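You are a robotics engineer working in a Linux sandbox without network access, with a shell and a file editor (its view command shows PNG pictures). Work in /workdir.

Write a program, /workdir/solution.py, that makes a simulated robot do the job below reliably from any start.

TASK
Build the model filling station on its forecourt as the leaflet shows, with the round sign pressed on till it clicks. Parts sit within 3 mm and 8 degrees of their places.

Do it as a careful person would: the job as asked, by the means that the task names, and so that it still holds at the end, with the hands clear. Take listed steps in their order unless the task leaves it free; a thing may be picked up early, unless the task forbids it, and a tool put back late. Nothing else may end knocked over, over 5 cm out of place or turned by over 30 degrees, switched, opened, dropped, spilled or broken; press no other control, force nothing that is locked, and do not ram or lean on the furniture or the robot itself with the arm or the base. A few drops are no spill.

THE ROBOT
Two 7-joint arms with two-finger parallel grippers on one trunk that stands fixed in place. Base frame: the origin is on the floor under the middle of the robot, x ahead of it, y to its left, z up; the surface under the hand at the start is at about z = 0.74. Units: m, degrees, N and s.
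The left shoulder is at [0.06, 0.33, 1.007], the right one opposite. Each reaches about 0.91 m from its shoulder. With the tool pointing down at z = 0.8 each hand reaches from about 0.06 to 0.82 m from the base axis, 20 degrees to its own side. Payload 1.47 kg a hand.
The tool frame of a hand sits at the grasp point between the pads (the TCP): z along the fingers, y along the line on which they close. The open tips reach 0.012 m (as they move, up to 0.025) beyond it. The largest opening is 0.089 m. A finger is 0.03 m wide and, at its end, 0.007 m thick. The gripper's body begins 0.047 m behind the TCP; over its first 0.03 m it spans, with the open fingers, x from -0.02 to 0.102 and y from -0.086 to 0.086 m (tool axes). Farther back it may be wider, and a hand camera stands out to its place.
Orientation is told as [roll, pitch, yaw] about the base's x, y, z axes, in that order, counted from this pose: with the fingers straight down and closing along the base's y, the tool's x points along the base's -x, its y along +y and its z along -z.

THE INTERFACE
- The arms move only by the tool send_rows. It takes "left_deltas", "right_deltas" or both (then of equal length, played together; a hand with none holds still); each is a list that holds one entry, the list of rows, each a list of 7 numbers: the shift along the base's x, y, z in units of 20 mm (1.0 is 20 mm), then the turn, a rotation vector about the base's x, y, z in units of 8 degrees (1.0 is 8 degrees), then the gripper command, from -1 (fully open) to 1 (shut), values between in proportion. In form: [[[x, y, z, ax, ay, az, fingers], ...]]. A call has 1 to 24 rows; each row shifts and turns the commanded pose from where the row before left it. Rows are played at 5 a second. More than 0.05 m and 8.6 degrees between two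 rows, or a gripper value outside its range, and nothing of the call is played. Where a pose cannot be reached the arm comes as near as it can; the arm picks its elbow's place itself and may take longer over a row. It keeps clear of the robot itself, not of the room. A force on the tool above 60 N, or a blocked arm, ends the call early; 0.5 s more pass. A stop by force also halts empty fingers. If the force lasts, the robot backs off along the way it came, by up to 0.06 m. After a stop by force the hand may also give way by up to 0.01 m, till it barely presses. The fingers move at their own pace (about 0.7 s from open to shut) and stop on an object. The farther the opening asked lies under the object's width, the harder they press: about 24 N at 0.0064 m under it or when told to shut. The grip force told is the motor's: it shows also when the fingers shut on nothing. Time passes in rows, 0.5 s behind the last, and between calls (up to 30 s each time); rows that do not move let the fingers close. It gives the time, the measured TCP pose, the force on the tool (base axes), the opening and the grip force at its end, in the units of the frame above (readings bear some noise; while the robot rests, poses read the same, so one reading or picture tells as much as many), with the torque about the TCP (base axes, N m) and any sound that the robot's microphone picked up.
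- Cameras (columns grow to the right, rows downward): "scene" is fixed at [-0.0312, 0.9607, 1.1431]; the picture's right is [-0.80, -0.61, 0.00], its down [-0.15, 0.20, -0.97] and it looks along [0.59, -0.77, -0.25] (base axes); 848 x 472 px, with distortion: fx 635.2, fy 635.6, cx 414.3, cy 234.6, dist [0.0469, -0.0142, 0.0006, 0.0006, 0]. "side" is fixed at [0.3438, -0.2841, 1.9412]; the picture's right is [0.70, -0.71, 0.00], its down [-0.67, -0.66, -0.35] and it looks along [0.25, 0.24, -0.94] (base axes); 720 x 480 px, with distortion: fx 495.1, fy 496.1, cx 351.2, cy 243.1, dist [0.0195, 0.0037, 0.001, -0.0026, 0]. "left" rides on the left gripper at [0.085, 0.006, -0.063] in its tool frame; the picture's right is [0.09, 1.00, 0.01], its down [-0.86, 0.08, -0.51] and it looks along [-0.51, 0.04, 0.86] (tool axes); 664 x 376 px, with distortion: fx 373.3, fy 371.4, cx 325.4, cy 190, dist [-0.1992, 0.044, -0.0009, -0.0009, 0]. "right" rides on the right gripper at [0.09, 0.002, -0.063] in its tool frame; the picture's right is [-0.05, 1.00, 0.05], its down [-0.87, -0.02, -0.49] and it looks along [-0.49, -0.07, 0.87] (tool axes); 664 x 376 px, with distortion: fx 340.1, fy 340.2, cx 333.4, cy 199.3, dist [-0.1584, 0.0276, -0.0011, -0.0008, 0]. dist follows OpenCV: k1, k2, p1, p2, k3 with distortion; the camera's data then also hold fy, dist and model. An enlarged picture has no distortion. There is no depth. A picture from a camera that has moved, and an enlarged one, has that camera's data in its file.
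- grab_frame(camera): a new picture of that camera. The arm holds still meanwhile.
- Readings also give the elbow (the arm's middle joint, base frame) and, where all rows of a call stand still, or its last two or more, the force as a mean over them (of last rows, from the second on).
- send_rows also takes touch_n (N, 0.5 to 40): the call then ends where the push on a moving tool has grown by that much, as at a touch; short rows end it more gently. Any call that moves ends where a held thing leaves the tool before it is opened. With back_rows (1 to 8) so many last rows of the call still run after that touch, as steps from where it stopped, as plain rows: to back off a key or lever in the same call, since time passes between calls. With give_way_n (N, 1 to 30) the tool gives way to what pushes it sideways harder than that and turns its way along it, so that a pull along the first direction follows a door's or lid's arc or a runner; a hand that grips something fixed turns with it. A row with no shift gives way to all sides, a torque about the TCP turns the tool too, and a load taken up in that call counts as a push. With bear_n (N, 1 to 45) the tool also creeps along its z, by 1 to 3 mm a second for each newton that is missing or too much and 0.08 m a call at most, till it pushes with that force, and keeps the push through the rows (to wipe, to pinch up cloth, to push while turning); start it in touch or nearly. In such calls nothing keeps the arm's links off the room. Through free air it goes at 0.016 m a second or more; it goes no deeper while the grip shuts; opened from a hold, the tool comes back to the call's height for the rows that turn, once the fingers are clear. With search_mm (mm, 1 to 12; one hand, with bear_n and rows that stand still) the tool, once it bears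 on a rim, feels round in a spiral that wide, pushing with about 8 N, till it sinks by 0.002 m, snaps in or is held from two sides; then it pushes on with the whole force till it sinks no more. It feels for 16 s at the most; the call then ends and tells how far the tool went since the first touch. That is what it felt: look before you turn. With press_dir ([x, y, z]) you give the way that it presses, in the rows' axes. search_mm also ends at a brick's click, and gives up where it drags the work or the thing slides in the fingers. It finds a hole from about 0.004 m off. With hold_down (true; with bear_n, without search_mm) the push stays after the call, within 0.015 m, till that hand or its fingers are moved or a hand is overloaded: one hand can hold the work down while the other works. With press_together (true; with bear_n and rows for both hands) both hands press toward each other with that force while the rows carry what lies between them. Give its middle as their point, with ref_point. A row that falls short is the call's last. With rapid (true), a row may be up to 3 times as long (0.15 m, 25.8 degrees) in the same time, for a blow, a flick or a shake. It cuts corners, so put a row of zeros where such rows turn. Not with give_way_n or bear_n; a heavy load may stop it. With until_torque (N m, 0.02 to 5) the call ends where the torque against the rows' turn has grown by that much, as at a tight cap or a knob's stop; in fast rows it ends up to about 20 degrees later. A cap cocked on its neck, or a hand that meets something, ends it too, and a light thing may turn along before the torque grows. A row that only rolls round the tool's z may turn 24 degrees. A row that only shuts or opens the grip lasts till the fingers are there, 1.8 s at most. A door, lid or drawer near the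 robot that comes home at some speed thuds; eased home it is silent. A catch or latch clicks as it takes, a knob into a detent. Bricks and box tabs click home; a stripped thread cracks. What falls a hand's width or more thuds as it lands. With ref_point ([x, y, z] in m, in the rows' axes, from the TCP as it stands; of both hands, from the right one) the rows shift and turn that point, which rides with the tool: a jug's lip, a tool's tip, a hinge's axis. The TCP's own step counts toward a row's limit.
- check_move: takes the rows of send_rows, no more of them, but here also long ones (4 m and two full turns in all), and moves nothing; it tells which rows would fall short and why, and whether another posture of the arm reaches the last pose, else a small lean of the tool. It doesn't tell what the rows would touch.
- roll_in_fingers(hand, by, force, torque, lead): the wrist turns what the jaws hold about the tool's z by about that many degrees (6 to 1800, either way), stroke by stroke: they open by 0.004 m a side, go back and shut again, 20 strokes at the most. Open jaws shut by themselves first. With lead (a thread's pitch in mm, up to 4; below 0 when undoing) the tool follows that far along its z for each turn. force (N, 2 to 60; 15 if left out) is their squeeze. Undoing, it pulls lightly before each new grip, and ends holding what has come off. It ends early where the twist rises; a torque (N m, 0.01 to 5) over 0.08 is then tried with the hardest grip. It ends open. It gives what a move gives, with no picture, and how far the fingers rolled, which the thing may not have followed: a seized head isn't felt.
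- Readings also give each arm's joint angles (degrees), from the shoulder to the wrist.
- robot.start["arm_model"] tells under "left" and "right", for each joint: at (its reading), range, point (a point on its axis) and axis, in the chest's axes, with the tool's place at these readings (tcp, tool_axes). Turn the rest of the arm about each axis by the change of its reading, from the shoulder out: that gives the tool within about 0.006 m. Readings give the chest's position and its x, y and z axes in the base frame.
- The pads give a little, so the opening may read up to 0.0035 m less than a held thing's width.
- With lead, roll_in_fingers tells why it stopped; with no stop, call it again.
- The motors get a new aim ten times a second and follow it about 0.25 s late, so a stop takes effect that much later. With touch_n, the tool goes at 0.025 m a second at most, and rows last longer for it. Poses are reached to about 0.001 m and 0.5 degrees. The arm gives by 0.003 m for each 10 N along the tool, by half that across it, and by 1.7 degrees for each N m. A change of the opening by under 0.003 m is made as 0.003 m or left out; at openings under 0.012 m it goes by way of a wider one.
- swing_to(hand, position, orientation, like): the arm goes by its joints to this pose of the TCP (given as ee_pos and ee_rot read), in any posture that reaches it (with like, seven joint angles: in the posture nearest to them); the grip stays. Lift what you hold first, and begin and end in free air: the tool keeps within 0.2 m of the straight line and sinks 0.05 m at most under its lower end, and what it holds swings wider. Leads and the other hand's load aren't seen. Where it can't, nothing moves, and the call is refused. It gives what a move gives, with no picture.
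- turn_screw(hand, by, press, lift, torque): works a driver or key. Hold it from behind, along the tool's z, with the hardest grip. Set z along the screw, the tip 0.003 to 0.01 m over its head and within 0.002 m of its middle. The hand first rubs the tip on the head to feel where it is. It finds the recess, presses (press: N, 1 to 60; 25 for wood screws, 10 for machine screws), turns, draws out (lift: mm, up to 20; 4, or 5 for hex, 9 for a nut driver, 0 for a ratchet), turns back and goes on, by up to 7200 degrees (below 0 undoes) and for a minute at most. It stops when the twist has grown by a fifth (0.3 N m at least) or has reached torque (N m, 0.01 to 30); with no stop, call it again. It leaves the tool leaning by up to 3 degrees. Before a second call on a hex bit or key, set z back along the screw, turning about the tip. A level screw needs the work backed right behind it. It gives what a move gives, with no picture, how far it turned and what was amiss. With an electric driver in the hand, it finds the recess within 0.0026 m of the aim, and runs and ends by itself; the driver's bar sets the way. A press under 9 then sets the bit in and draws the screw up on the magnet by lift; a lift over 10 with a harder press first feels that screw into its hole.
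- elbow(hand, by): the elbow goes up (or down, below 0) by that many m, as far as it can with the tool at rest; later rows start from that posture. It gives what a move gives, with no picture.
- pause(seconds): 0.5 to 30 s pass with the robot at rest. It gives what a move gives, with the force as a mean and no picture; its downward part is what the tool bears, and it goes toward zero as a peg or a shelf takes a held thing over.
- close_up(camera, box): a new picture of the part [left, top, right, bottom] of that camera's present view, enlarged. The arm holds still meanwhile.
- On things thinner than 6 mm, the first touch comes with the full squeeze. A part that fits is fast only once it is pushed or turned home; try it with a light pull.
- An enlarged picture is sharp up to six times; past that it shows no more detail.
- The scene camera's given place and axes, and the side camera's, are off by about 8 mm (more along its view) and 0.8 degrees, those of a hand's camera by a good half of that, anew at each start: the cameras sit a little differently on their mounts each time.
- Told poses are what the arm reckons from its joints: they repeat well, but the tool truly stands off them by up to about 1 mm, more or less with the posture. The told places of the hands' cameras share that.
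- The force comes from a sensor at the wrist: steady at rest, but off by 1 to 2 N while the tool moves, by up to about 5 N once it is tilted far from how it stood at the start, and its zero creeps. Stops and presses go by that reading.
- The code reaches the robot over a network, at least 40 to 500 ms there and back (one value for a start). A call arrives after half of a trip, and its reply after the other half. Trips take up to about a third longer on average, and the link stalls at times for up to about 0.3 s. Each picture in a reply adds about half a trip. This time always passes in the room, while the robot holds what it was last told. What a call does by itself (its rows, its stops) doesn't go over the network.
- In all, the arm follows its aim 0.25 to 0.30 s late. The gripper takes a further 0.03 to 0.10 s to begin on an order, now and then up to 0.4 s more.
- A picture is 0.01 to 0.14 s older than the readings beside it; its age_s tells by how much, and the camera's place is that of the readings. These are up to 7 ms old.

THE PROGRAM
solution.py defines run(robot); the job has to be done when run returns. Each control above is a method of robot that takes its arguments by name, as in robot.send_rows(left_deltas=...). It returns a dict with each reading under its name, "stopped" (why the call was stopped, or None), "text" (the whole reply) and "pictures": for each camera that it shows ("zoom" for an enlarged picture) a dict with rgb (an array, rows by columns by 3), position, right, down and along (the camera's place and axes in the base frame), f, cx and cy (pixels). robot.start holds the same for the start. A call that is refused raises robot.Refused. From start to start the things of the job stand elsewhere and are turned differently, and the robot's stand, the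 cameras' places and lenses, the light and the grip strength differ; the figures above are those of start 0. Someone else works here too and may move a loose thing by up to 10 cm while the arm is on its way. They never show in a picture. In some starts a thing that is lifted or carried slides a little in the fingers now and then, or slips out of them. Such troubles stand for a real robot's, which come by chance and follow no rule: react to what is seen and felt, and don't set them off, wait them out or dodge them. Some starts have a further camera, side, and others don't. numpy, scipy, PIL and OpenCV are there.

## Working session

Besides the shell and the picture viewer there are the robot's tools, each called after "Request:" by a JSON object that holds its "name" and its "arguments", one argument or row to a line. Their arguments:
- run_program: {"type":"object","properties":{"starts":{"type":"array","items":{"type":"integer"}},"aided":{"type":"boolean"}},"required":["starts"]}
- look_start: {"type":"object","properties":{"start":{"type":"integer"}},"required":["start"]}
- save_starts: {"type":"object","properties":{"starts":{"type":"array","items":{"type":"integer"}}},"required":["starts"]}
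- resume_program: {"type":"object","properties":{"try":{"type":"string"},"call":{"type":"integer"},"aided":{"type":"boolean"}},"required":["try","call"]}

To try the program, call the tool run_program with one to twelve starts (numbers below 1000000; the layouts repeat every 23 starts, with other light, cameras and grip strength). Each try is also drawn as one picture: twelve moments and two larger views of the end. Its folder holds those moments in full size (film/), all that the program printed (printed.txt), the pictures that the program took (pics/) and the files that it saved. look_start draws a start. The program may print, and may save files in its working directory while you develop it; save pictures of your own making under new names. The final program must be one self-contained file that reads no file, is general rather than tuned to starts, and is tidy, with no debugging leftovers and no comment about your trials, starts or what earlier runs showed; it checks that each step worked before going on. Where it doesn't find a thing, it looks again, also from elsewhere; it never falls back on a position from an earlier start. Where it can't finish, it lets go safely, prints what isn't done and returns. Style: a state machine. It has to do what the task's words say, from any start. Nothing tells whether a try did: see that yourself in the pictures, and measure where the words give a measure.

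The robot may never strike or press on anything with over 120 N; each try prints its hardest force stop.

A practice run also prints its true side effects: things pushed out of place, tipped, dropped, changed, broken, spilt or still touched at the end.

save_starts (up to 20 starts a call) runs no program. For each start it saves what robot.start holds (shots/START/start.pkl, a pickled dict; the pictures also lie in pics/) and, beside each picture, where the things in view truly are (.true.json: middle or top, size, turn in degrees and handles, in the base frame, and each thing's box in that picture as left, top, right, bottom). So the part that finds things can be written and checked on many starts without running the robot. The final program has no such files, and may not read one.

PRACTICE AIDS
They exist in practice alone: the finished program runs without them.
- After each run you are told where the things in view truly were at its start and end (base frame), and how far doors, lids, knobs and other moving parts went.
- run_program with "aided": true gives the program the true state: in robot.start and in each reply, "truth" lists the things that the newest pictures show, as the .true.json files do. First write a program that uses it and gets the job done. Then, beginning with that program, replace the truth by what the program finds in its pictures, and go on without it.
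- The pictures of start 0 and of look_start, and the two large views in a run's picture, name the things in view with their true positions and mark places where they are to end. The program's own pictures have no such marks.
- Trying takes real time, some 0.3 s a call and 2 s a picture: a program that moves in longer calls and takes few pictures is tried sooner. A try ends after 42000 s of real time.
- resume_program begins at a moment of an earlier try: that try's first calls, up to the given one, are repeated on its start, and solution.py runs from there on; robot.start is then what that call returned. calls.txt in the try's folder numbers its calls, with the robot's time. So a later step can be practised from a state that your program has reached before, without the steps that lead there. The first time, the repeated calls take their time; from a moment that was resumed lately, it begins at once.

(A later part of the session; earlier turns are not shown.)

```bash
cd /workdir && wc -l src/* && ls dev
```

```text
   187 src/a_geometry.py
   358 src/b_shapes.py
   301 src/c_vision.py
   304 src/d_arm.py
   292 src/e_scene.py
   295 src/f_plan.py
   532 src/g_job.py
  2269 total
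build.py
dg.py
ed.py
ev.py
exp1.py
fitlib.py
hook.py
lg.sh
mc.py
mc2.py
mont.py
moved.py
off.py
ov.py
pb.py
pl.py
probe_base.py
rv.py
show.py
simscene.py
st.py
sum.sh
truth.py
x_drop.py
```

```bash
cd /workdir && cat src/g_job.py
```

```text
# ---------------------------------------------------------------------------- the job

MOST_SETBACKS = 30
MOST_TRIES = 14  # at one step of the leaflet
DOWNWARD = [0, 0, -1]
# How far from its known place the working hand's camera, and the other one, may show the station.
DRIFTS = (1.2, 1.2, 0.4, 0.01, 0.01, 0.3), (2, 2, 1.5, 0.15, 0.15, 0.6)


class Builder:
    """The state machine: each state does one step of the job and returns the next state."""

    def __init__(self, robot):
        self.robot = robot
        self.arms = [Arm(robot, "left"), Arm(robot, "right")]
        self.scene = self.planner = self.plan = None
        self.mishap = None  # about where the last setback happened, if it was with a part
        self.doubted = np.full(3, np.inf)  # where a part last seemed to have been moved from
        self.station_doubted = False  # whether it has been sought anew while this part is held
        self.overview, self.close_views = [], []  # kept till the first survey is done
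        self.setbacks, self.misses, self.presses, self.tries = 0, 0, 0, dict.fromkeys(STEPS, 0)

    def run(self):
        state = self.unfold
        while state:
            try:
                state = state()
            except Exception as trouble:
                print(f"{state.__name__}: {trouble}")
                self.setbacks += 1
                fallbacks = {self.give_up: self.finish, self.finish: None}
                state = fallbacks.get(state, self.recover if self.setbacks <= MOST_SETBACKS else self.give_up)
        undone = [step.shape.name for step in STEPS if not self.scene or step not in self.scene.built]
        undone += ["click of the sign"] * (not self.clicked)
        print("Not done: " + ", ".join(undone) if undone else "The filling station is built.")

    @property
    def clicked(self):
        return any(arm.heard_click for arm in self.arms)

    # ---- moving and looking

    def other(self, arm):
        return self.arms[arm is self.arms[0]]

    @property
    def seeing(self):
        return [arm for arm in self.arms if not arm.dazzled]

    def nearest(self, point):
        return min(self.seeing, key=lambda arm: norm(arm.shoulder - point))

    def surroundings(self, arm):
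        if self.scene is None:
            return np.concatenate([[box((200, 2000), 2000, (0, TABLE_HEIGHT + 275))], self.other(arm).boxes])
        return np.concatenate([self.scene.obstacles(), self.scene.clutter, self.scene.floor, self.other(arm).boxes])

    def travel(self, arm, goal):
        arm.drive(arm.route(goal, arm.riding, self.surroundings(arm), peril=self.scene.peril if len(arm.load) else None))

    def park(self, arm):
        if max(apart(arm.tool, arm.home)) > 10:
            self.travel(arm, arm.home)

    def look(self, arm, points, count, distances, earlier=(), spread=45, twist=0.0, enlarged=False):
        """Up to so many views of the points from different sides."""
        other, views = self.other(arm), []
        withdrawn = pose(rotate(other.tool, origin(HOVER))) @ other.boxes
        obstacles = np.concatenate([self.surroundings(arm), grown(other.boxes, 30), grown(withdrawn, 15)])
        blockers = np.concatenate([self.scene.obstacles(), other.boxes])
        blockers = blockers[[not inside(points.mean(0)[None], piece[None])[0] for piece in blockers]]
        for _ in range(0 if arm.dazzled else count):
            cameras = [*earlier, *(view.camera for view in views)]
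            route = viewpoint_route(arm, points, distances, obstacles, self.scene.crowded, blockers, cameras, spread, twist)
            if route is not None:
                arm.drive(route)
                views += arm.views(points, enlarged)
        return views

    def look_alone(self, arm, points, count, distances, **options):
        self.park(self.other(arm))
        views = self.look(arm, points, count, distances, **options)
        if len(views) < 2:
            raise Trouble("there is no place to look from")
        return views

    def look_over_station(self, arm=None):
        """Views of the station, by which it is placed anew and rid of the parts that are not in their places."""
        scene = self.scene
        points = carry(scene.station.place, lattice([-110, 0, 120], [-70, 0, 70], [110]))
        views = self.look_alone(arm or self.nearest(points.mean(0)), points - 70 * Z, 4, (300, 350, 400), spread=60)
        scene.relocate(views)
        scene.audit(views)
        return views

    # ---- getting to know the scene

    def unfold(self):
        for arm in self.arms:
            arm.move(pose(Z * max(0, origin(arm.home)[2] - origin(arm.tool)[2])) @ arm.tool)
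        for arm in self.arms:
            arm.unfold()
        return self.orient

    def look_down(self, arm, at, roll, across=0):
        """Adds a view from this point high over the arm's side of the table, turned so far toward the other side."""
        side = np.sign(arm.shoulder[1])
        shift, tilt = min(self.setbacks, 1) * RANDOM.uniform([(-70, -30, 0), (-6, -10, 0)], [(0, 30, 0), (6, 6, 0)])
        camera = pose(at * np.array([1, side, 1]) + shift, tilt - 8 * Y - across * side * X) @ spin(Z, roll) @ spin(X, 180)
        self.park(self.other(arm))
        self.travel(arm, camera @ inv(arm.mount))
        self.overview += arm.views(carry(camera, (at[2] - TABLE_HEIGHT) * Z))

    def orient(self):
        """Finds the forecourt, its board and the leaflet from high above."""
        self.overview = []
        for arm in self.seeing:
            self.look_down(arm, (530, 220, 1280), 90 * np.sign(arm.shoulder[1]) - 90)
            self.look_down(arm, (600, 130, 1260), -90)
        brightest = max(self.overview, key=lambda view: view.glare)
        brightest.arm.dazzled = brightest.glare > 0.25 and len(self.seeing) == 2
        if len(self.seeing) == 1:
            self.overview = [view for view in self.overview if not view.arm.dazzled]
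            self.look_down(*self.seeing, (480, -40, 1260), -90, 25)
        self.scene = Scene(self.overview)
        return self.calibrate

    def agree(self, views):
        """Corrects both cameras by these views, and both arms so that they put the forecourt in one place."""
        station = self.scene.station
        views = [view for view in views if sightings(station.shape, station.place, [view], NO_BOXES)]
        places = [calibrated(arm, station, [view for view in views if view.arm is arm]) for arm in self.seeing]
        station.place = levelled(stepped(places[0], step_between(places[0], places[-1]) / 2))
        for arm, place in zip(self.seeing, places):
            shift = (origin(station.place) - origin(place)).clip(-1.2, 1.2)
            arm.offset, arm.tool = arm.offset + shift, pose(shift) @ arm.tool

    def calibrate(self):
        """Works out from views of the forecourt how each hand's camera truly sits, and its white."""
        top = carry(self.scene.station.place, lattice([-140, 0, 140], [-85, 85], [6]))
        self.close_views = [view for arm in self.seeing[::-1]
                            for view in self.look_alone(arm, top, 5, (260, 320, 380), spread=55, twist=80)]
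        self.agree(self.close_views)
        self.scene.set_around(self.overview + self.close_views)
        self.planner = Planner(self.arms, self.scene)
        return self.survey

    def survey(self):
        """Looks over the whole board and the table in front of it, or around the place of a mishap."""
        scene, views = self.scene, []
        spots = [(-265, 100), (-265, -120), (265, 100), (265, -120)]
        if self.setbacks:
            views = self.look_over_station()
            spots = spots + RANDOM.uniform(-60, 60, (4, 2))
        if self.mishap is not None:
            spots = carry(inv(scene.station.place), self.mishap)[:, :2]
        patches = [carry(scene.station.place, lattice([x - 60, x, x + 60], [y - 60, y, y + 60], [20])) for x, y in spots]
        for points in sorted(patches, key=lambda points: self.nearest(points.mean(0)).side):
            views += self.look_alone(self.nearest(points.mean(0)), points, 3, (260, 320, 380))
        if self.overview:
            self.agree(self.close_views + views)
            scene.set_around(self.overview + views)
        scene.review(views)
        for alike in KINDS:
            scene.recheck(alike, views)
        if self.setbacks and scene.missing():
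            scene.review(views, scene.missing())
        if self.mishap is not None and scene.missing():
            self.mishap = None
            return self.survey
        if self.overview:
            scene.map_clutter(views, self.overview + self.close_views)
            self.overview, self.close_views = [], []
        return self.choose

    # ---- one step of the leaflet

    def choose(self):
        """Has a close look at the next part and its neighbours, and plans how to take it."""
        scene, step, self.plan = self.scene, self.scene.due, None
        if any(done.clicks for done in scene.built) and not self.clicked and self.presses < 2:
            return self.press
        if step is None:
            return self.inspect
        self.tries[step] += 1
        if self.tries[step] > MOST_TRIES:
            return self.give_up
        for looked in (False, True):
            things = scene.candidates(step)
            if not things:
                raise Trouble(f"the {step.shape.name} is not to be seen")
            if not looked:
                shape = things[0].shape
                points = carry(things[0].place, shape.spots[:30, 0] + shape.spots[:30, 1])
                scene.review(self.look_alone(self.nearest(things[0].middle), points, 3, (210, 260, 320, 400)), [shape])
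        scene.attempts += [replace(thing) for thing in things]
        self.plan = self.planner.plan(step, things)
        return self.approach if self.plan else self.drag

    def drag(self):
        """Draws a part that cannot be gripped where it lies into the open, with the shut fingertips."""
        thing = self.scene.candidates(self.scene.due)[0]
        arm, tool, shift = self.planner.dragging(thing)
        self.park(self.other(arm))
        arm.grip(0)
        self.travel(arm, LIFT @ tool)
        arm.move(pose(-4 * Z) @ tool, 1.5, touch_n=2.5)
        if abs(origin(arm.tool)[2] - origin(tool)[2]) > 3.5:
            raise Trouble(f"the {thing.shape.name} is not under the fingers")
        arm.follow([*5 * [arm.tool], *line(arm.tool, pose(shift) @ arm.tool, 4)], bear_n=3, give_way_n=5, press_dir=DOWNWARD)
        thing.place = pose((origin(arm.tool) - origin(tool)) * [1, 1, 0]) @ thing.place
        arm.move(LIFT @ arm.tool, 4, touch_n=6)
        return self.choose

    def approach(self):
        """Brings the open hand over the part, and makes sure that it is still there."""
        arm, thing = self.plan.arm, self.plan.thing
        self.park(self.other(arm))
        arm.grip(opened(self.plan.width))
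        self.travel(arm, self.plan.take @ HOVER)
        views, others = arm.views(thing.middle[None]), self.scene.obstacles(thing)
        if sightings(thing.shape, thing.place, views, others):
            score, place = locate(thing.shape, thing.place, views, (2, 2, 0.3, 0.2, 0.2, 2), others)
            distance, angle = apart(place, thing.place)
            if score > 0.45 * thing.score and distance < 4 and angle < 7:
                thing.place = place
            elif norm(thing.middle - self.doubted) > 3:
                self.doubted = thing.middle
                return self.choose
        return self.take

    def take(self):
        plan, arm, thing = self.plan, self.plan.arm, self.plan.thing
        arm.move(plan.take @ HOVER)
        if not arm.move(plan.take, 4, touch_n=4) and apart(arm.tool, plan.take)[0] > 2.5:
            raise Trouble(f"the hand met something on its way to the {thing.shape.name}")
        arm.settle(plan.take, 0.7)
        arm.grip(0)
        if not -4 < arm.width - plan.width < 8:
            raise Trouble(f"the {thing.shape.name} is not between the fingers")
        self.scene.loose.remove(thing)
        self.scene.attempts.clear()
        self.hold(plan.held)
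        self.misses, self.station_doubted = 0, False
        if plan.step.clicks and norm(self.offset()) < 15:
            return self.straighten
        if plan.step.clicks:
            self.presses, self.arms[0].heard_click, self.arms[1].heard_click = 0, False, False
        if not arm.move(LIFT @ arm.tool, 4):
            raise Trouble(arm.stopped)
        return self.bring

    def straighten(self):
        """Moves the sign sideways till the pole under it stands upright."""
        self.steer(0, self.offset()[2], touch_n=4)
        return self.let_go

    def hold(self, grasp):
        """Notes how the part sits in the fingers, if it is still there."""
        plan = self.plan
        plan.arm.load = NO_BOXES
        if plan.arm.width < 3.5:
            raise Trouble(f"the {plan.thing.shape.name} has slipped out")
        plan.grasp, plan.width = grasp, plan.arm.width
        plan.arm.load = inv(grasp) @ plan.thing.shape.solids

    @property
    def carried(self):
        """The pose of the held part."""
        return self.plan.arm.tool @ inv(self.plan.grasp)

    def offset(self):
        """Where the leading corner of the held part is, counted from where it belongs."""
        step = self.plan.step
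        return carry(inv(self.scene.goal(step)) @ self.carried, step.corner)[0] - step.corner

    def tool_at(self, outward, height, lean=1.0):
        """Where the tool is with the held part on its way into its seat."""
        step = self.plan.step
        return self.scene.goal(step) @ step.entering(outward, height, lean) @ self.plan.grasp

    def bring(self):
        self.park(self.other(self.plan.arm))
        self.travel(self.plan.arm, self.tool_at(10, self.plan.step.depth + WAITING))
        return self.aim

    def look_at_load(self, seat):
        """One or two views of the held part and of the station under it, from its own hand and from the free one."""
        step, helper, views = self.plan.step, self.other(self.plan.arm), self.plan.arm.views(seat[None])
        points = carry(self.carried, step.shape.spots[:40, 0] + step.shape.spots[:40, 1])
        if step in STEPS:
            around = (origin(step.goal) + lattice([-90, 0, 90], [-70, 0, 70], [0])).clip((-150, -95, 6), (150, 95, 6))
            points = np.concatenate([points, carry(self.scene.station.place, around)])
        views += self.look(helper, points, 2 - len(views), (280, 350, 430), [view.camera for view in views], 70, enlarged=True)
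        if not views:
            raise Trouble("there is no place to look from")
        return views

    @property
    def foreground(self):
        """What may hide the station."""
        return np.concatenate([self.plan.arm.boxes, boxes_of(self.scene.loose)])

    def register(self, views):
        """Makes the views agree on the station, as the first of them places it; tells whether they show it."""
        station = self.scene.station
        found = [locate(station.shape, station.place, [view], DRIFTS[view.arm is not self.plan.arm], self.foreground)
                 for view in views]
        if found[0][0] > RECOGNISED:
            station.place = levelled(found[0][1])
        for view, (score, seen) in zip(views[1:], found[1:]):
            if score > RECOGNISED:
                view.told = station.place @ inv(seen) @ view.told
        return max(score for score, _ in found) > SURE

    def find_in_hand(self, views):
        """Where the views show the held part, even if it has slid or turned in the fingers or is back to front."""
        plan, arm, shape = self.plan, self.plan.arm, self.plan.thing.shape
        others = np.concatenate([self.scene.obstacles(), arm.tool @ arm.hand(arm.width + 2)])
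        pads, play = arm.tool @ pose((fingertip(arm.width) - 8) * Z), shape.play + abs(plan.lean) / 2
        across = 2 if arm.dazzled else 0.5  # another hand's camera shows the pads less exactly where they are told to be

        def fit(slide, turn, guess=self.carried):
            slack = (slide, across, slide, play, 1.5 * slide, play)
            score, place = locate(shape, varied(guess, np.r_[0, 0, 0, turn * Y], pads), views, slack, others, pads)
            return score * (1 - 0.02 * slide - 0.002 * abs(turn)), place

        found = [fit(1.5, 0), fit(7, 0)]
        if len(shape.twins) == 1:
            found.append(fit(7, 0, self.carried @ spin(Z, 180)))
        if max(score for score, _ in found) < SURE:
            found += [fit(7, turn) for turn in range(-75, 76, 15)]
        score, place = max(found, key=lambda pair: pair[0])
        if score < GLIMPSED:
            raise Trouble(f"the {shape.name} is not to be seen in the hand")
        return shape, place, (1, 0.6 * across, 1, play, 1, play), others, pads

    def aim(self):
        """Measures how the part sits in the fingers and where its seat is."""
        plan, arm, scene = self.plan, self.plan.arm, self.scene
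        self.hold(plan.grasp)
        seat = origin(scene.goal(plan.step))
        views = self.look_at_load(seat)
        if plan.step not in STEPS:
            place, = reconcile([self.find_in_hand(views)], views)
        elif self.register(views) or self.station_doubted:
            below = scene.station.shape, scene.station.place, DRIFTS[0], self.foreground, pose(seat)
            station, place = reconcile([below, self.find_in_hand(views)], views)
            scene.station.place = levelled(station)
        else:
            return self.find_station
        self.hold(inv(place) @ arm.tool)
        distance, angle = apart(place, self.tool_at(10, plan.step.depth + WAITING) @ inv(plan.grasp))
        if distance < 7 and angle < 4:
            return self.lean_in if any(plan.step.lead) else self.lower
        if not self.planner.puts(plan, arm.tool):
            self.plan = self.planner.aside(plan)
        return self.bring

    def find_station(self):
        """Has the free hand look whether the station has been moved."""
        self.station_doubted = True
        self.look_over_station(self.other(self.plan.arm))
        return self.bring

    def steer(self, outward, height, **options):
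        """Brings the held part to this point of its way in, as exactly as the joints allow."""
        arm, tool = self.plan.arm, self.tool_at(outward, height)
        if arm.move(tool, 1.5, 1.5, **options):
            arm.settle(tool, 0.45, carry(inv(self.plan.grasp), self.plan.step.corner))

    def sink(self, height, force, stride=1.0):
        """Lowers the held part to this height over its place, or till it bears with this force."""
        arm = self.plan.arm
        if self.offset()[2] > height:
            arm.move(pose((height - self.offset()[2]) * Z) @ arm.tool, stride, touch_n=force)
        self.hold(self.plan.grasp)

    def lean_in(self):
        """Dips one corner into the socket, slides it home and stands the part up."""
        arm, step = self.plan.arm, self.plan.step
        arm.move(self.tool_at(6, step.depth + 2.5), 4, 2)
        self.steer(-1.4 - 0.5 * self.misses, step.depth + 2.5, touch_n=2.5)
        self.sink(step.depth - 3, 2, 0.7)
        for beyond, sunk in ((0.8, 4.5), (1.6, 3.5), (2.4, 3)):
            slide = rotate(self.scene.goal(step), (beyond * step.side - self.offset()) * [1, 1, 0])
            arm.follow(pose(np.outer(np.minimum(np.arange(1, 14) / 10, 1), slide)) @ arm.tool,
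                       bear_n=3, give_way_n=2, press_dir=DOWNWARD)
            if self.offset()[2] < step.depth - sunk:
                across = rotate(self.scene.goal(step), self.offset().clip(-1, 1) * np.abs(step.side))
                arm.move(pose(across) @ self.tool_at(0, self.offset()[2] + 0.5, lean=0), swing=1.5)
                return self.seat
        return self.missed

    def lower(self):
        self.steer(0, self.plan.step.depth + 3, touch_n=4)
        return self.seat

    def seat(self):
        """Presses the part down, giving way to the sides, till it is at the bottom of its seat."""
        arm, step = self.plan.arm, self.plan.step
        self.sink(-3 if step.depth else -12, 3.5)
        if self.offset()[2] > 1.3 and step.depth:
            arm.follow(np.tile(arm.tool, (8, 1, 1)), bear_n=7, give_way_n=1.5, press_dir=DOWNWARD)
        if self.offset()[2] > step.proud and step.depth:
            return self.missed
        return self.let_go

    def missed(self):
        """Draws the part out again."""
        arm, step = self.plan.arm, self.plan.step
        arm.move(pose(Z * (step.depth + WAITING - self.offset()[2])) @ arm.tool, 3)
        arm.move(self.tool_at(10, step.depth + WAITING), 4, 2)
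        return self.retry

    def retry(self):
        """Aims anew, or sets the held part aside to take it with another grasp."""
        self.misses += 1
        if self.misses >= 6:
            return self.set_down
        if self.misses >= 3:
            self.plan = self.planner.aside(self.plan)
        return self.aim if norm(self.offset()) < 100 else self.bring

    def set_down(self):
        """Lowers the held part by feel and leaves it there."""
        arm = self.plan.arm
        arm.move(pose(-300 * Z) @ arm.tool, 3, touch_n=3.5)
        arm.grip(opened(arm.width))
        arm.load = NO_BOXES
        return self.recover

    def let_go(self):
        arm, thing = self.plan.arm, self.plan.thing
        arm.grip(opened(self.plan.width))
        arm.load = NO_BOXES
        arm.move(arm.tool @ HOVER, 5)
        if self.plan.step in STEPS:
            return self.check
        thing.place = self.scene.goal(self.plan.step)
        self.scene.loose.insert(0, thing)
        return self.choose

    def check(self):
        """Makes sure that the part stands in its place."""
        arm, step, scene, helper = self.plan.arm, self.plan.step, self.scene, self.other(self.plan.arm)
        views = arm.views(origin(scene.goal(step))[None])
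        if max(apart(helper.tool, helper.home)) > 10:
            views += helper.views(corners(grown(scene.goal(step) @ step.shape.solids, 45)), enlarged=bool(views))
        placed = views and self.register(views) and scene.examine(step, views, arm.boxes)[0]
        scene.set_built(scene.built + [step])
        return self.choose if placed else self.inspect

    def press(self):
        """Presses on the top of the sign with shut fingers, ever harder, till it clicks."""
        step = next(step for step in STEPS if step.clicks)
        top = carry(self.scene.goal(step), step.shape.corners[:, 2].max() * Z)[0]
        arm, tool = self.planner.pressing(top)
        self.park(self.other(arm))
        arm.grip(0)
        self.travel(arm, tool)
        arm.settle(tool, 0.6)
        arm.move(pose(-18 * Z) @ arm.tool, 1.5, touch_n=3)
        if origin(tool)[2] - origin(arm.tool)[2] > 16:
            raise Trouble("the sign is not on its pole")

        def bear(force):
            back = (origin(tool) - origin(arm.tool)) * [1, 1, 0]  # the arm bends aside under the load
            arm.follow(pose(np.linspace(0, back, 9)[1:]) @ arm.tool, bear_n=force, press_dir=DOWNWARD)

        self.presses += 1
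        for force in (6, 10, 14, 18, 23, 28, 34, 40, 45):
            bear(force)
            if self.clicked:
                break
        for force in np.linspace(force, 1, force // 8 + 2)[1:]:
            bear(float(force))
        arm.move(pose(25 * Z) @ arm.tool, 4)
        if not self.clicked:
            raise Trouble("the sign does not click")
        return self.choose

    def inspect(self):
        """Looks whether the parts that were built in are still in their places."""
        self.look_over_station()
        return self.finish if len(self.scene.built) == len(STEPS) else self.choose

    def finish(self):
        for arm in self.arms:
            self.withdraw(arm)

    # ---- when something goes wrong

    def withdraw(self, arm):
        """Opens the fingers and goes home, backing out first if the hand is hemmed in."""
        if arm.command == 1:
            arm.grip(opened(arm.width))
        for back in (arm.tool @ HOVER, pose(60 * Z) @ arm.tool @ HOVER):
            if not arm.route(arm.home, arm.riding, self.surroundings(arm)):
                arm.move(back, 5, touch_n=8)
        self.park(arm)

    def recover(self):
        """Gets the hands clear and looks at everything anew; a part that is still held is measured again."""
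        if self.planner is None:
            self.scene = None
            return self.orient
        if self.plan and len(self.plan.arm.load):
            self.plan.arm.grip(0)
            if self.plan.arm.width > 3.5:
                return self.retry
            self.plan.arm.load = NO_BOXES
        self.mishap = self.plan and (self.plan.thing.middle + origin(self.plan.arm.tool)) / 2
        self.plan = None
        for arm in sorted(self.arms, key=lambda arm: -origin(arm.tool)[2]):
            self.withdraw(arm)
        return self.survey

    def give_up(self):
        """Sets down what is still held."""
        if self.plan and len(self.plan.arm.load):
            with contextlib.suppress(Trouble, self.robot.Refused):
                self.plan = self.planner.aside(self.plan)
                self.bring()
            self.set_down()
        return self.finish


def run(robot):
    Builder(robot).run()
```

```bash
cd /workdir && cat src/e_scene.py
```

```text
# ---------------------------------------------------------------------------- the scene

TABLE_HEIGHT = 740.0  # roughly; the pictures tell it exactly
GLIMPSED = 0.16  # likeness from which a thing counts as seen where it is expected
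RECOGNISED = 0.27  # from which it counts as seen anywhere
SURE = 0.42  # and from which no better match is sought
LEVEL = (2.5, 2.5, 1.5, 2, 2, 5)  # slack of a part that was found resting on one of its sides
ASKEW = (3, 3, 3, 6, 6, 6)  # and of one that leans on something

# Shapes that may be taken for each other, in the order of seeking: large and colourful ones first.
KINDS = [list(alike) for _, alike in itertools.groupby(
    sorted(dict.fromkeys(step.shape for step in STEPS), key=lambda shape: (shape.plain, -shape.radius)),
    lambda shape: shape.radius)]


@dataclass(eq=False)
class Thing:
    shape: Shape
    place: np.ndarray
    score: float = 1.0  # how well it fitted the pictures

    @property
    def boxes(self):
        return self.place @ self.shape.solids

    @property
    def middle(self):
        return carry(self.place, self.shape.middle)[0]

    def mix_ups(self, shape):
        """Places of this shape that may have been taken for it: turned about its own axis or the upright, or overturned."""
        turns = np.outer([0, 90, 180, 270], np.eye(6)[5])
        places = [*varied(self.place, turns[:4 // len(shape.twins)], self.place)]
        if abs(self.place[2, 2]) < 0.7:
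            return places + [*varied(self.place, turns[1:], pose(self.middle))]
        overturned = self.place @ pose(shape.middle, 180 * X) @ pose(-shape.middle)
        return places + [overturned] * any(up[2] < 0 for up in shape.ups)


def boxes_of(things):
    return np.concatenate([NO_BOXES] + [thing.boxes for thing in things])


def sighted(shape, guess, views, others):
    """The part that rests near the guess; a strip that goes on beyond its ends does not count as one."""
    score, place = locate(shape, guess, views, LEVEL if np.abs(guess[2, :3]).max() > 0.998 else ASKEW, others)
    extent = np.ptp(shape.corners, axis=0)
    beyond = place @ pose(np.outer([1, -1], extent * (extent == extent.max())))
    if shape.plain:
        score *= 0.35 + prominence(shape, place, views, others)
    return Thing(shape, place, score - np.clip(likeness(shape, beyond, views) - 0.1, 0, None).max())


def find(shape, views, guesses, slack, least=RECOGNISED):
    """The level thing of this shape near one of the guesses."""
    found = [locate(shape, place, views, slack, NO_BOXES) for place in guesses]
    score, place = max(found, key=lambda pair: pair[0], default=(0, None))
    if score < least:
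        raise Trouble(f"the {shape.name} is not to be seen")
    return Thing(shape, levelled(place), score)


def calibrated(arm, station, views):
    """Corrects the arm's camera by these views of the forecourt, and tells where they put it."""
    shape, place = station.shape, station.place
    seen = [max((locate(shape, place, [view], (spread, spread, spread, 0.7, 0.7, 1.5), NO_BOXES)
                 for spread in (5, 9, 14)), key=lambda pair: pair[0])[1] for view in views]
    for tolerance in (2, 0.4, 0.2):
        matches = [match_edges(shape, where, view, 0.8, NO_BOXES) for where, view in zip(seen, views)]
        cameras = np.array([view.camera for view in views])

        def errors(steps):
            return misfits(stepped(place, steps[:6]), cameras @ pose(steps[6:9], steps[9:]), matches)

        steps = least_errors(errors, np.zeros(12), (20, 20, 20, 0.01, 0.01, 5, 10, 10, 10, 2, 2, 2), tolerance)
        place, arm.correction = stepped(place, steps[:6]), arm.correction @ pose(steps[6:9], steps[9:])
        seen = [place] * len(views)
    if np.median([likeness(shape, place[None], [view], NO_BOXES) for view in views]) < 0.5:
        arm.correction = BASE
        raise Trouble(f"the views of the {arm.side} camera do not agree")
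    plaster = carry(place, lattice(np.arange(50, 140, 5), np.arange(-40, 20, 5), [0]))
    pixels = [np.int32(view.pixels(carry(inv(view.camera), plaster))).clip(0, view.size - 1) for view in views]
    arm.gains = balancing(np.concatenate([view.rgb[at[:, 1], at[:, 0]] for view, at in zip(views, pixels)]))
    return place


class Scene:
    """What stands where: the station as far as it is built, the loose parts and everything else."""

    def __init__(self, overview):
        shape = forecourt()
        spots, bed = lattice(np.arange(200, 1150, 8), np.arange(-750, 750, 8), [0]), box(2000, 2000, TABLE_HEIGHT + 8)[None]
        self.station = find(shape, overview, search(shape, overview, spots, bed, [Z], NO_BOXES, 8), (10, 10, 12, 1, 1, 3))
        self.built, self.loose = [], []
        self.first_views, self.first_things = [], []  # of the board before anything was touched
        self.attempts = []  # the things gone for since the last one was taken
        self.set_around(overview)

    def set_around(self, overview):
        """Places the board under the forecourt, and the leaflet somewhere behind the board."""
        self.table = self.station.place @ pose((0, 30, -24))  # under the middle of the board
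        self.board = self.table @ box(350, 160, (0, 8))[None]
        behind = pose(lattice(np.arange(-500, 500, 12), np.arange(130, 260, 12), [0]))
        places = (self.table @ behind[:, None] @ spin(Z, [-10, 0, 10])).reshape(-1, 4, 4)
        shape = leaflet()
        guesses = places[likeliest(shape, places, overview, 150, 5)]
        self.leaflet = find(shape, overview, guesses, (8, 8, 0.001, 0.001, 0.001, 1), GLIMPSED)
        self.clutter = self.crowded

    @property
    def floor(self):
        return np.concatenate([self.board, [self.table @ box(800, 500, (-40, 0))]])

    @property
    def crowded(self):
        """The layer over the table in which there may be things that were not seen."""
        return self.table @ box(900, 700, (0, 130))[None]

    def obstacles(self, *without):
        things = [thing for thing in (self.station, self.leaflet, *self.loose) if thing not in without]
        return boxes_of(things)

    def area(self, pitch):
        """Points on the table wherever a part can be."""
        return carry(self.table, lattice(np.arange(-540, 540, pitch), np.arange(-380, 260, pitch), [0]))

    def peril(self, points):
        """How bad it is to lose a part at these points: by the fall, and by the distance from open ground."""
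        points = carry(inv(self.table), points)
        return points[:, 2] + 2 * norm(points[:, :2] - points[:, :2].clip((-380, -200), (300, 110)), axis=1)

    @property
    def due(self):
        return next((step for step in STEPS if step not in self.built), None)

    def goal(self, step):
        return self.station.place @ step.goal

    def set_built(self, steps):
        self.built, self.station.shape = steps, forecourt()
        for step in steps:
            self.station.shape.join(step.shape, step.goal, marked=all(step.lead))
        self.station.shape.finished().sample /= 1 + 0.3 * len(steps)

    def relocate(self, views):
        """Places the station anew, wherever on the board it has got to."""
        station, bare = self.station, forecourt()
        score, place = locate(station.shape, station.place, views, (6, 6, 0.3, 0.01, 0.01, 3), NO_BOXES)
        if score < SURE:
            guesses = [place, *search(bare, views, self.area(6), self.floor, [Z], NO_BOXES, 6)]
            place = find(station.shape, views, guesses, (8, 8, 0.3, 0.01, 0.01, 3)).place
        station.place = levelled(place)

    def built_boxes(self, without):
        return boxes_of(Thing(step.shape, self.goal(step)) for step in self.built if step is not without)

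    def examine(self, step, views, others):
        """Whether the views allow that the part of this step is in its place, and the part as they show it there."""
        others = np.concatenate([others, self.station.boxes[:2], self.built_boxes(step), boxes_of(self.loose)])
        ideal = Thing(step.shape, self.goal(step))
        seated, adrift = (Thing(step.shape, *locate(step.shape, ideal.place, views, slack, others)[::-1])
                          for slack in ((0.7, 0.7, 0.7, 0.7, 0.7, 1), (3, 3, 4, 3, 3, 4)))
        seen = adrift if adrift.score > seated.score + 0.1 else seated
        off = rotate(inv(ideal.place), seen.middle - ideal.middle)
        if any(step.lead) and not all(step.lead):
            off[0] /= 3  # along its groove, the next walls push it into place
        astray = (norm(off) > 2.7 or apart(seen.place, ideal.place)[1] > 6) and seen.score > RECOGNISED
        absent = seen.score < GLIMPSED and sightings(step.shape, ideal.place, views, others)
        return not (astray or absent), seen

    def audit(self, views):
        """Strikes off the uppermost built parts that are not in their places, and counts in lost ones that are."""
        for step in STEPS[::-1]:
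            middle = Thing(step.shape, self.goal(step)).middle
            covered = hidden(middle + 500 * Z, middle[None], self.built_boxes(step))[0]
            if step in self.built and not covered:
                placed, seen = self.examine(step, views, NO_BOXES)
                if not placed:
                    self.set_built([other for other in self.built if other is not step])
                    if seen.score > RECOGNISED:
                        self.loose.append(seen)
            elif step not in self.built and step.shape in self.missing():
                placed, seen = self.examine(step, views, NO_BOXES)
                if placed and seen.score > RECOGNISED:
                    self.set_built(self.built + [step])

    def missing(self):
        """The shapes of the parts that are neither built in nor known to lie somewhere."""
        shapes = [step.shape for step in STEPS if step not in self.built]
        for thing in self.loose:
            shapes.remove(thing.shape)
        return shapes

    def candidates(self, step):
        """The loose part that lies in the way of this step, or else those that suit it."""
        room = self.goal(step) @ step.shape.solids
        hindrances = [thing for thing in self.loose if clearance(thing.boxes[None], room)[0] < 6]
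        things = [thing for thing in self.loose if thing.shape is step.shape]
        return hindrances[:1] or [thing for thing in things if self.credit(thing) > SURE] or things

    def credit(self, thing):
        """Its likeness, less if overturned, for vain attempts at its place, and as far as the room looks like it there."""
        def there(things):
            return [other.shape for other in things if norm(other.middle - thing.middle) < 12]

        known = thing.shape in there(self.first_things)
        doubt = 0 if known else likeness(thing.shape, thing.place[None], self.first_views)[0]
        if thing.shape.plain and thing.place[2, 2] < 0.9 and np.abs(thing.place[:3, 2] @ self.table[:3, :2]).min() < 0.05:
            doubt = max(doubt, 0.3)  # a bar that lies along the edges of the board may just be one of them
        return thing.score - 0.15 * (thing.place[2, 2] < -0.7) - 0.1 * len(there(self.attempts)) - doubt

    def settle_on(self, alike, rivals):
        """Takes for the parts of these shapes the rivals that explain the most, and drops what then has no room."""
        rivals = rivals + [thing for thing in self.loose if thing.shape not in alike]
        credits = {thing: self.credit(thing) for thing in rivals if thing.score > RECOGNISED}
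        clashes = {thing: {other for other in credits if clearance(thing.boxes[None], other.boxes)[0] < -3} for thing in credits}
        ranked = sorted(credits, key=credits.get, reverse=True)

        def choice(first):
            self.loose = [first]
            for thing in ranked:
                if thing.shape in self.missing() and clashes[thing].isdisjoint(self.loose):
                    self.loose.append(thing)
            return self.loose

        def explained(things):
            return sum(max(credits[thing] - 0.25, 0.01) * thing.shape.radius ** 2 for thing in things)

        self.loose = sorted(max(map(choice, ranked), key=explained, default=[]), key=ranked.index)

    def recheck(self, alike, views, wanted=()):
        """Places the known parts of these shapes anew, if the views show them well or they are wanted."""
        rivals = []
        for thing in (thing for thing in self.loose if thing.shape in alike):
            others = self.obstacles(thing)
            if sightings(thing.shape, thing.place, views, others) < 2:
                rivals.append(thing)
                continue
            seen = [sighted(shape, place, views, others) for shape in alike for place in thing.mix_ups(shape)]
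            if max(one.score for one in seen) < min(0.8 * thing.score, SURE):
                tips = np.c_[np.zeros((4, 3)), 9 * np.array([X, Y, -X, -Y])]
                seen += [sighted(thing.shape, place, views, others) for place in varied(thing.place, tips, thing.place)]
            faint = GLIMPSED < max(one.score for one in seen) < min(thing.score, SURE)
            rivals += [thing] if faint and thing.shape not in wanted else seen
        self.settle_on(alike, rivals)

    def seek(self, alike, views, how="standing"):
        """Searches for the missing or doubtful parts of these shapes, standing as usual, fallen or leaning."""
        rivals, spots, bed = [thing for thing in self.loose if thing.shape in alike], self.area(3), self.floor
        doubtful = [thing for thing in self.loose if self.credit(thing) < SURE
                    and (sightings(thing.shape, thing.place, views, NO_BOXES) or how != "standing" and thing in rivals)]
        others = self.obstacles(*(thing for thing in doubtful if thing.shape.radius <= alike[0].radius))
        if how == "standing":
            spots, unexplained = spots[~inside(spots + 12 * Z, self.station.boxes[:1])], views
        else:
            unexplained = [view.without(others[2:]) for view in views]
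            under = self.obstacles(self.leaflet, *doubtful) if how == "fallen" else self.station.boxes[:2]
            bed = np.concatenate([bed, self.table @ holders(), under])
        if how == "leaning":
            spots = spots[inside(spots + (30 + alike[0].radius) * Z, grown(others, alike[0].radius))]
        for shape in alike:
            if shape in self.missing() + [thing.shape for thing in doubtful]:
                ups = {"standing": shape.ups[:shape.usual], "fallen": shape.ups, "leaning": shape.slants}[how]
                rivals += [sighted(shape, place, views, others) for place in search(shape, unexplained, spots, bed, ups, others)]
        self.settle_on(alike, rivals)

    def review(self, views, wanted=()):
        """Checks the known parts and seeks the others; the wanted ones also in unusual places and postures."""
        for alike in KINDS:
            self.recheck(alike, views, wanted)
            self.seek(alike, views)
        for how, alike in itertools.product(("fallen", "leaning"), KINDS):
            if set(alike) & set(wanted):
                known = set(self.loose)
                self.seek(alike, views, how)
                if set(self.loose) - known:
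                    self.recheck(alike, views, wanted)

    def map_clutter(self, views, overview):
        """Finds what lies heaped on the table around the board."""
        self.first_views, self.first_things = views, [replace(thing) for thing in self.loose]
        known = grown(self.obstacles(), 4)
        cells = np.concatenate([self.area(30), carry(self.table, lattice(np.arange(-540, 150, 30), [280, 310, 340, 370], [0]))])
        cells = cells[~inside(cells + Z, grown(np.concatenate([self.board, known]), 20))]
        heights, standing = np.zeros(len(cells)), np.ones(len(cells), bool)
        for height in (10, 40, 70, 100):
            standing &= colour_share([*views, *overview], cells + height * Z, [CHANNEL["table"], CHANNEL["grey"]])[0] < 0.3
            heights[standing] = height + 25
        heaps = [pose(cell) @ box(20, 20, (0, height)) for cell, height in zip(cells, heights) if height]
        self.clutter = np.concatenate([self.table @ holders(), np.reshape(heaps, (-1, 4, 4))])
```

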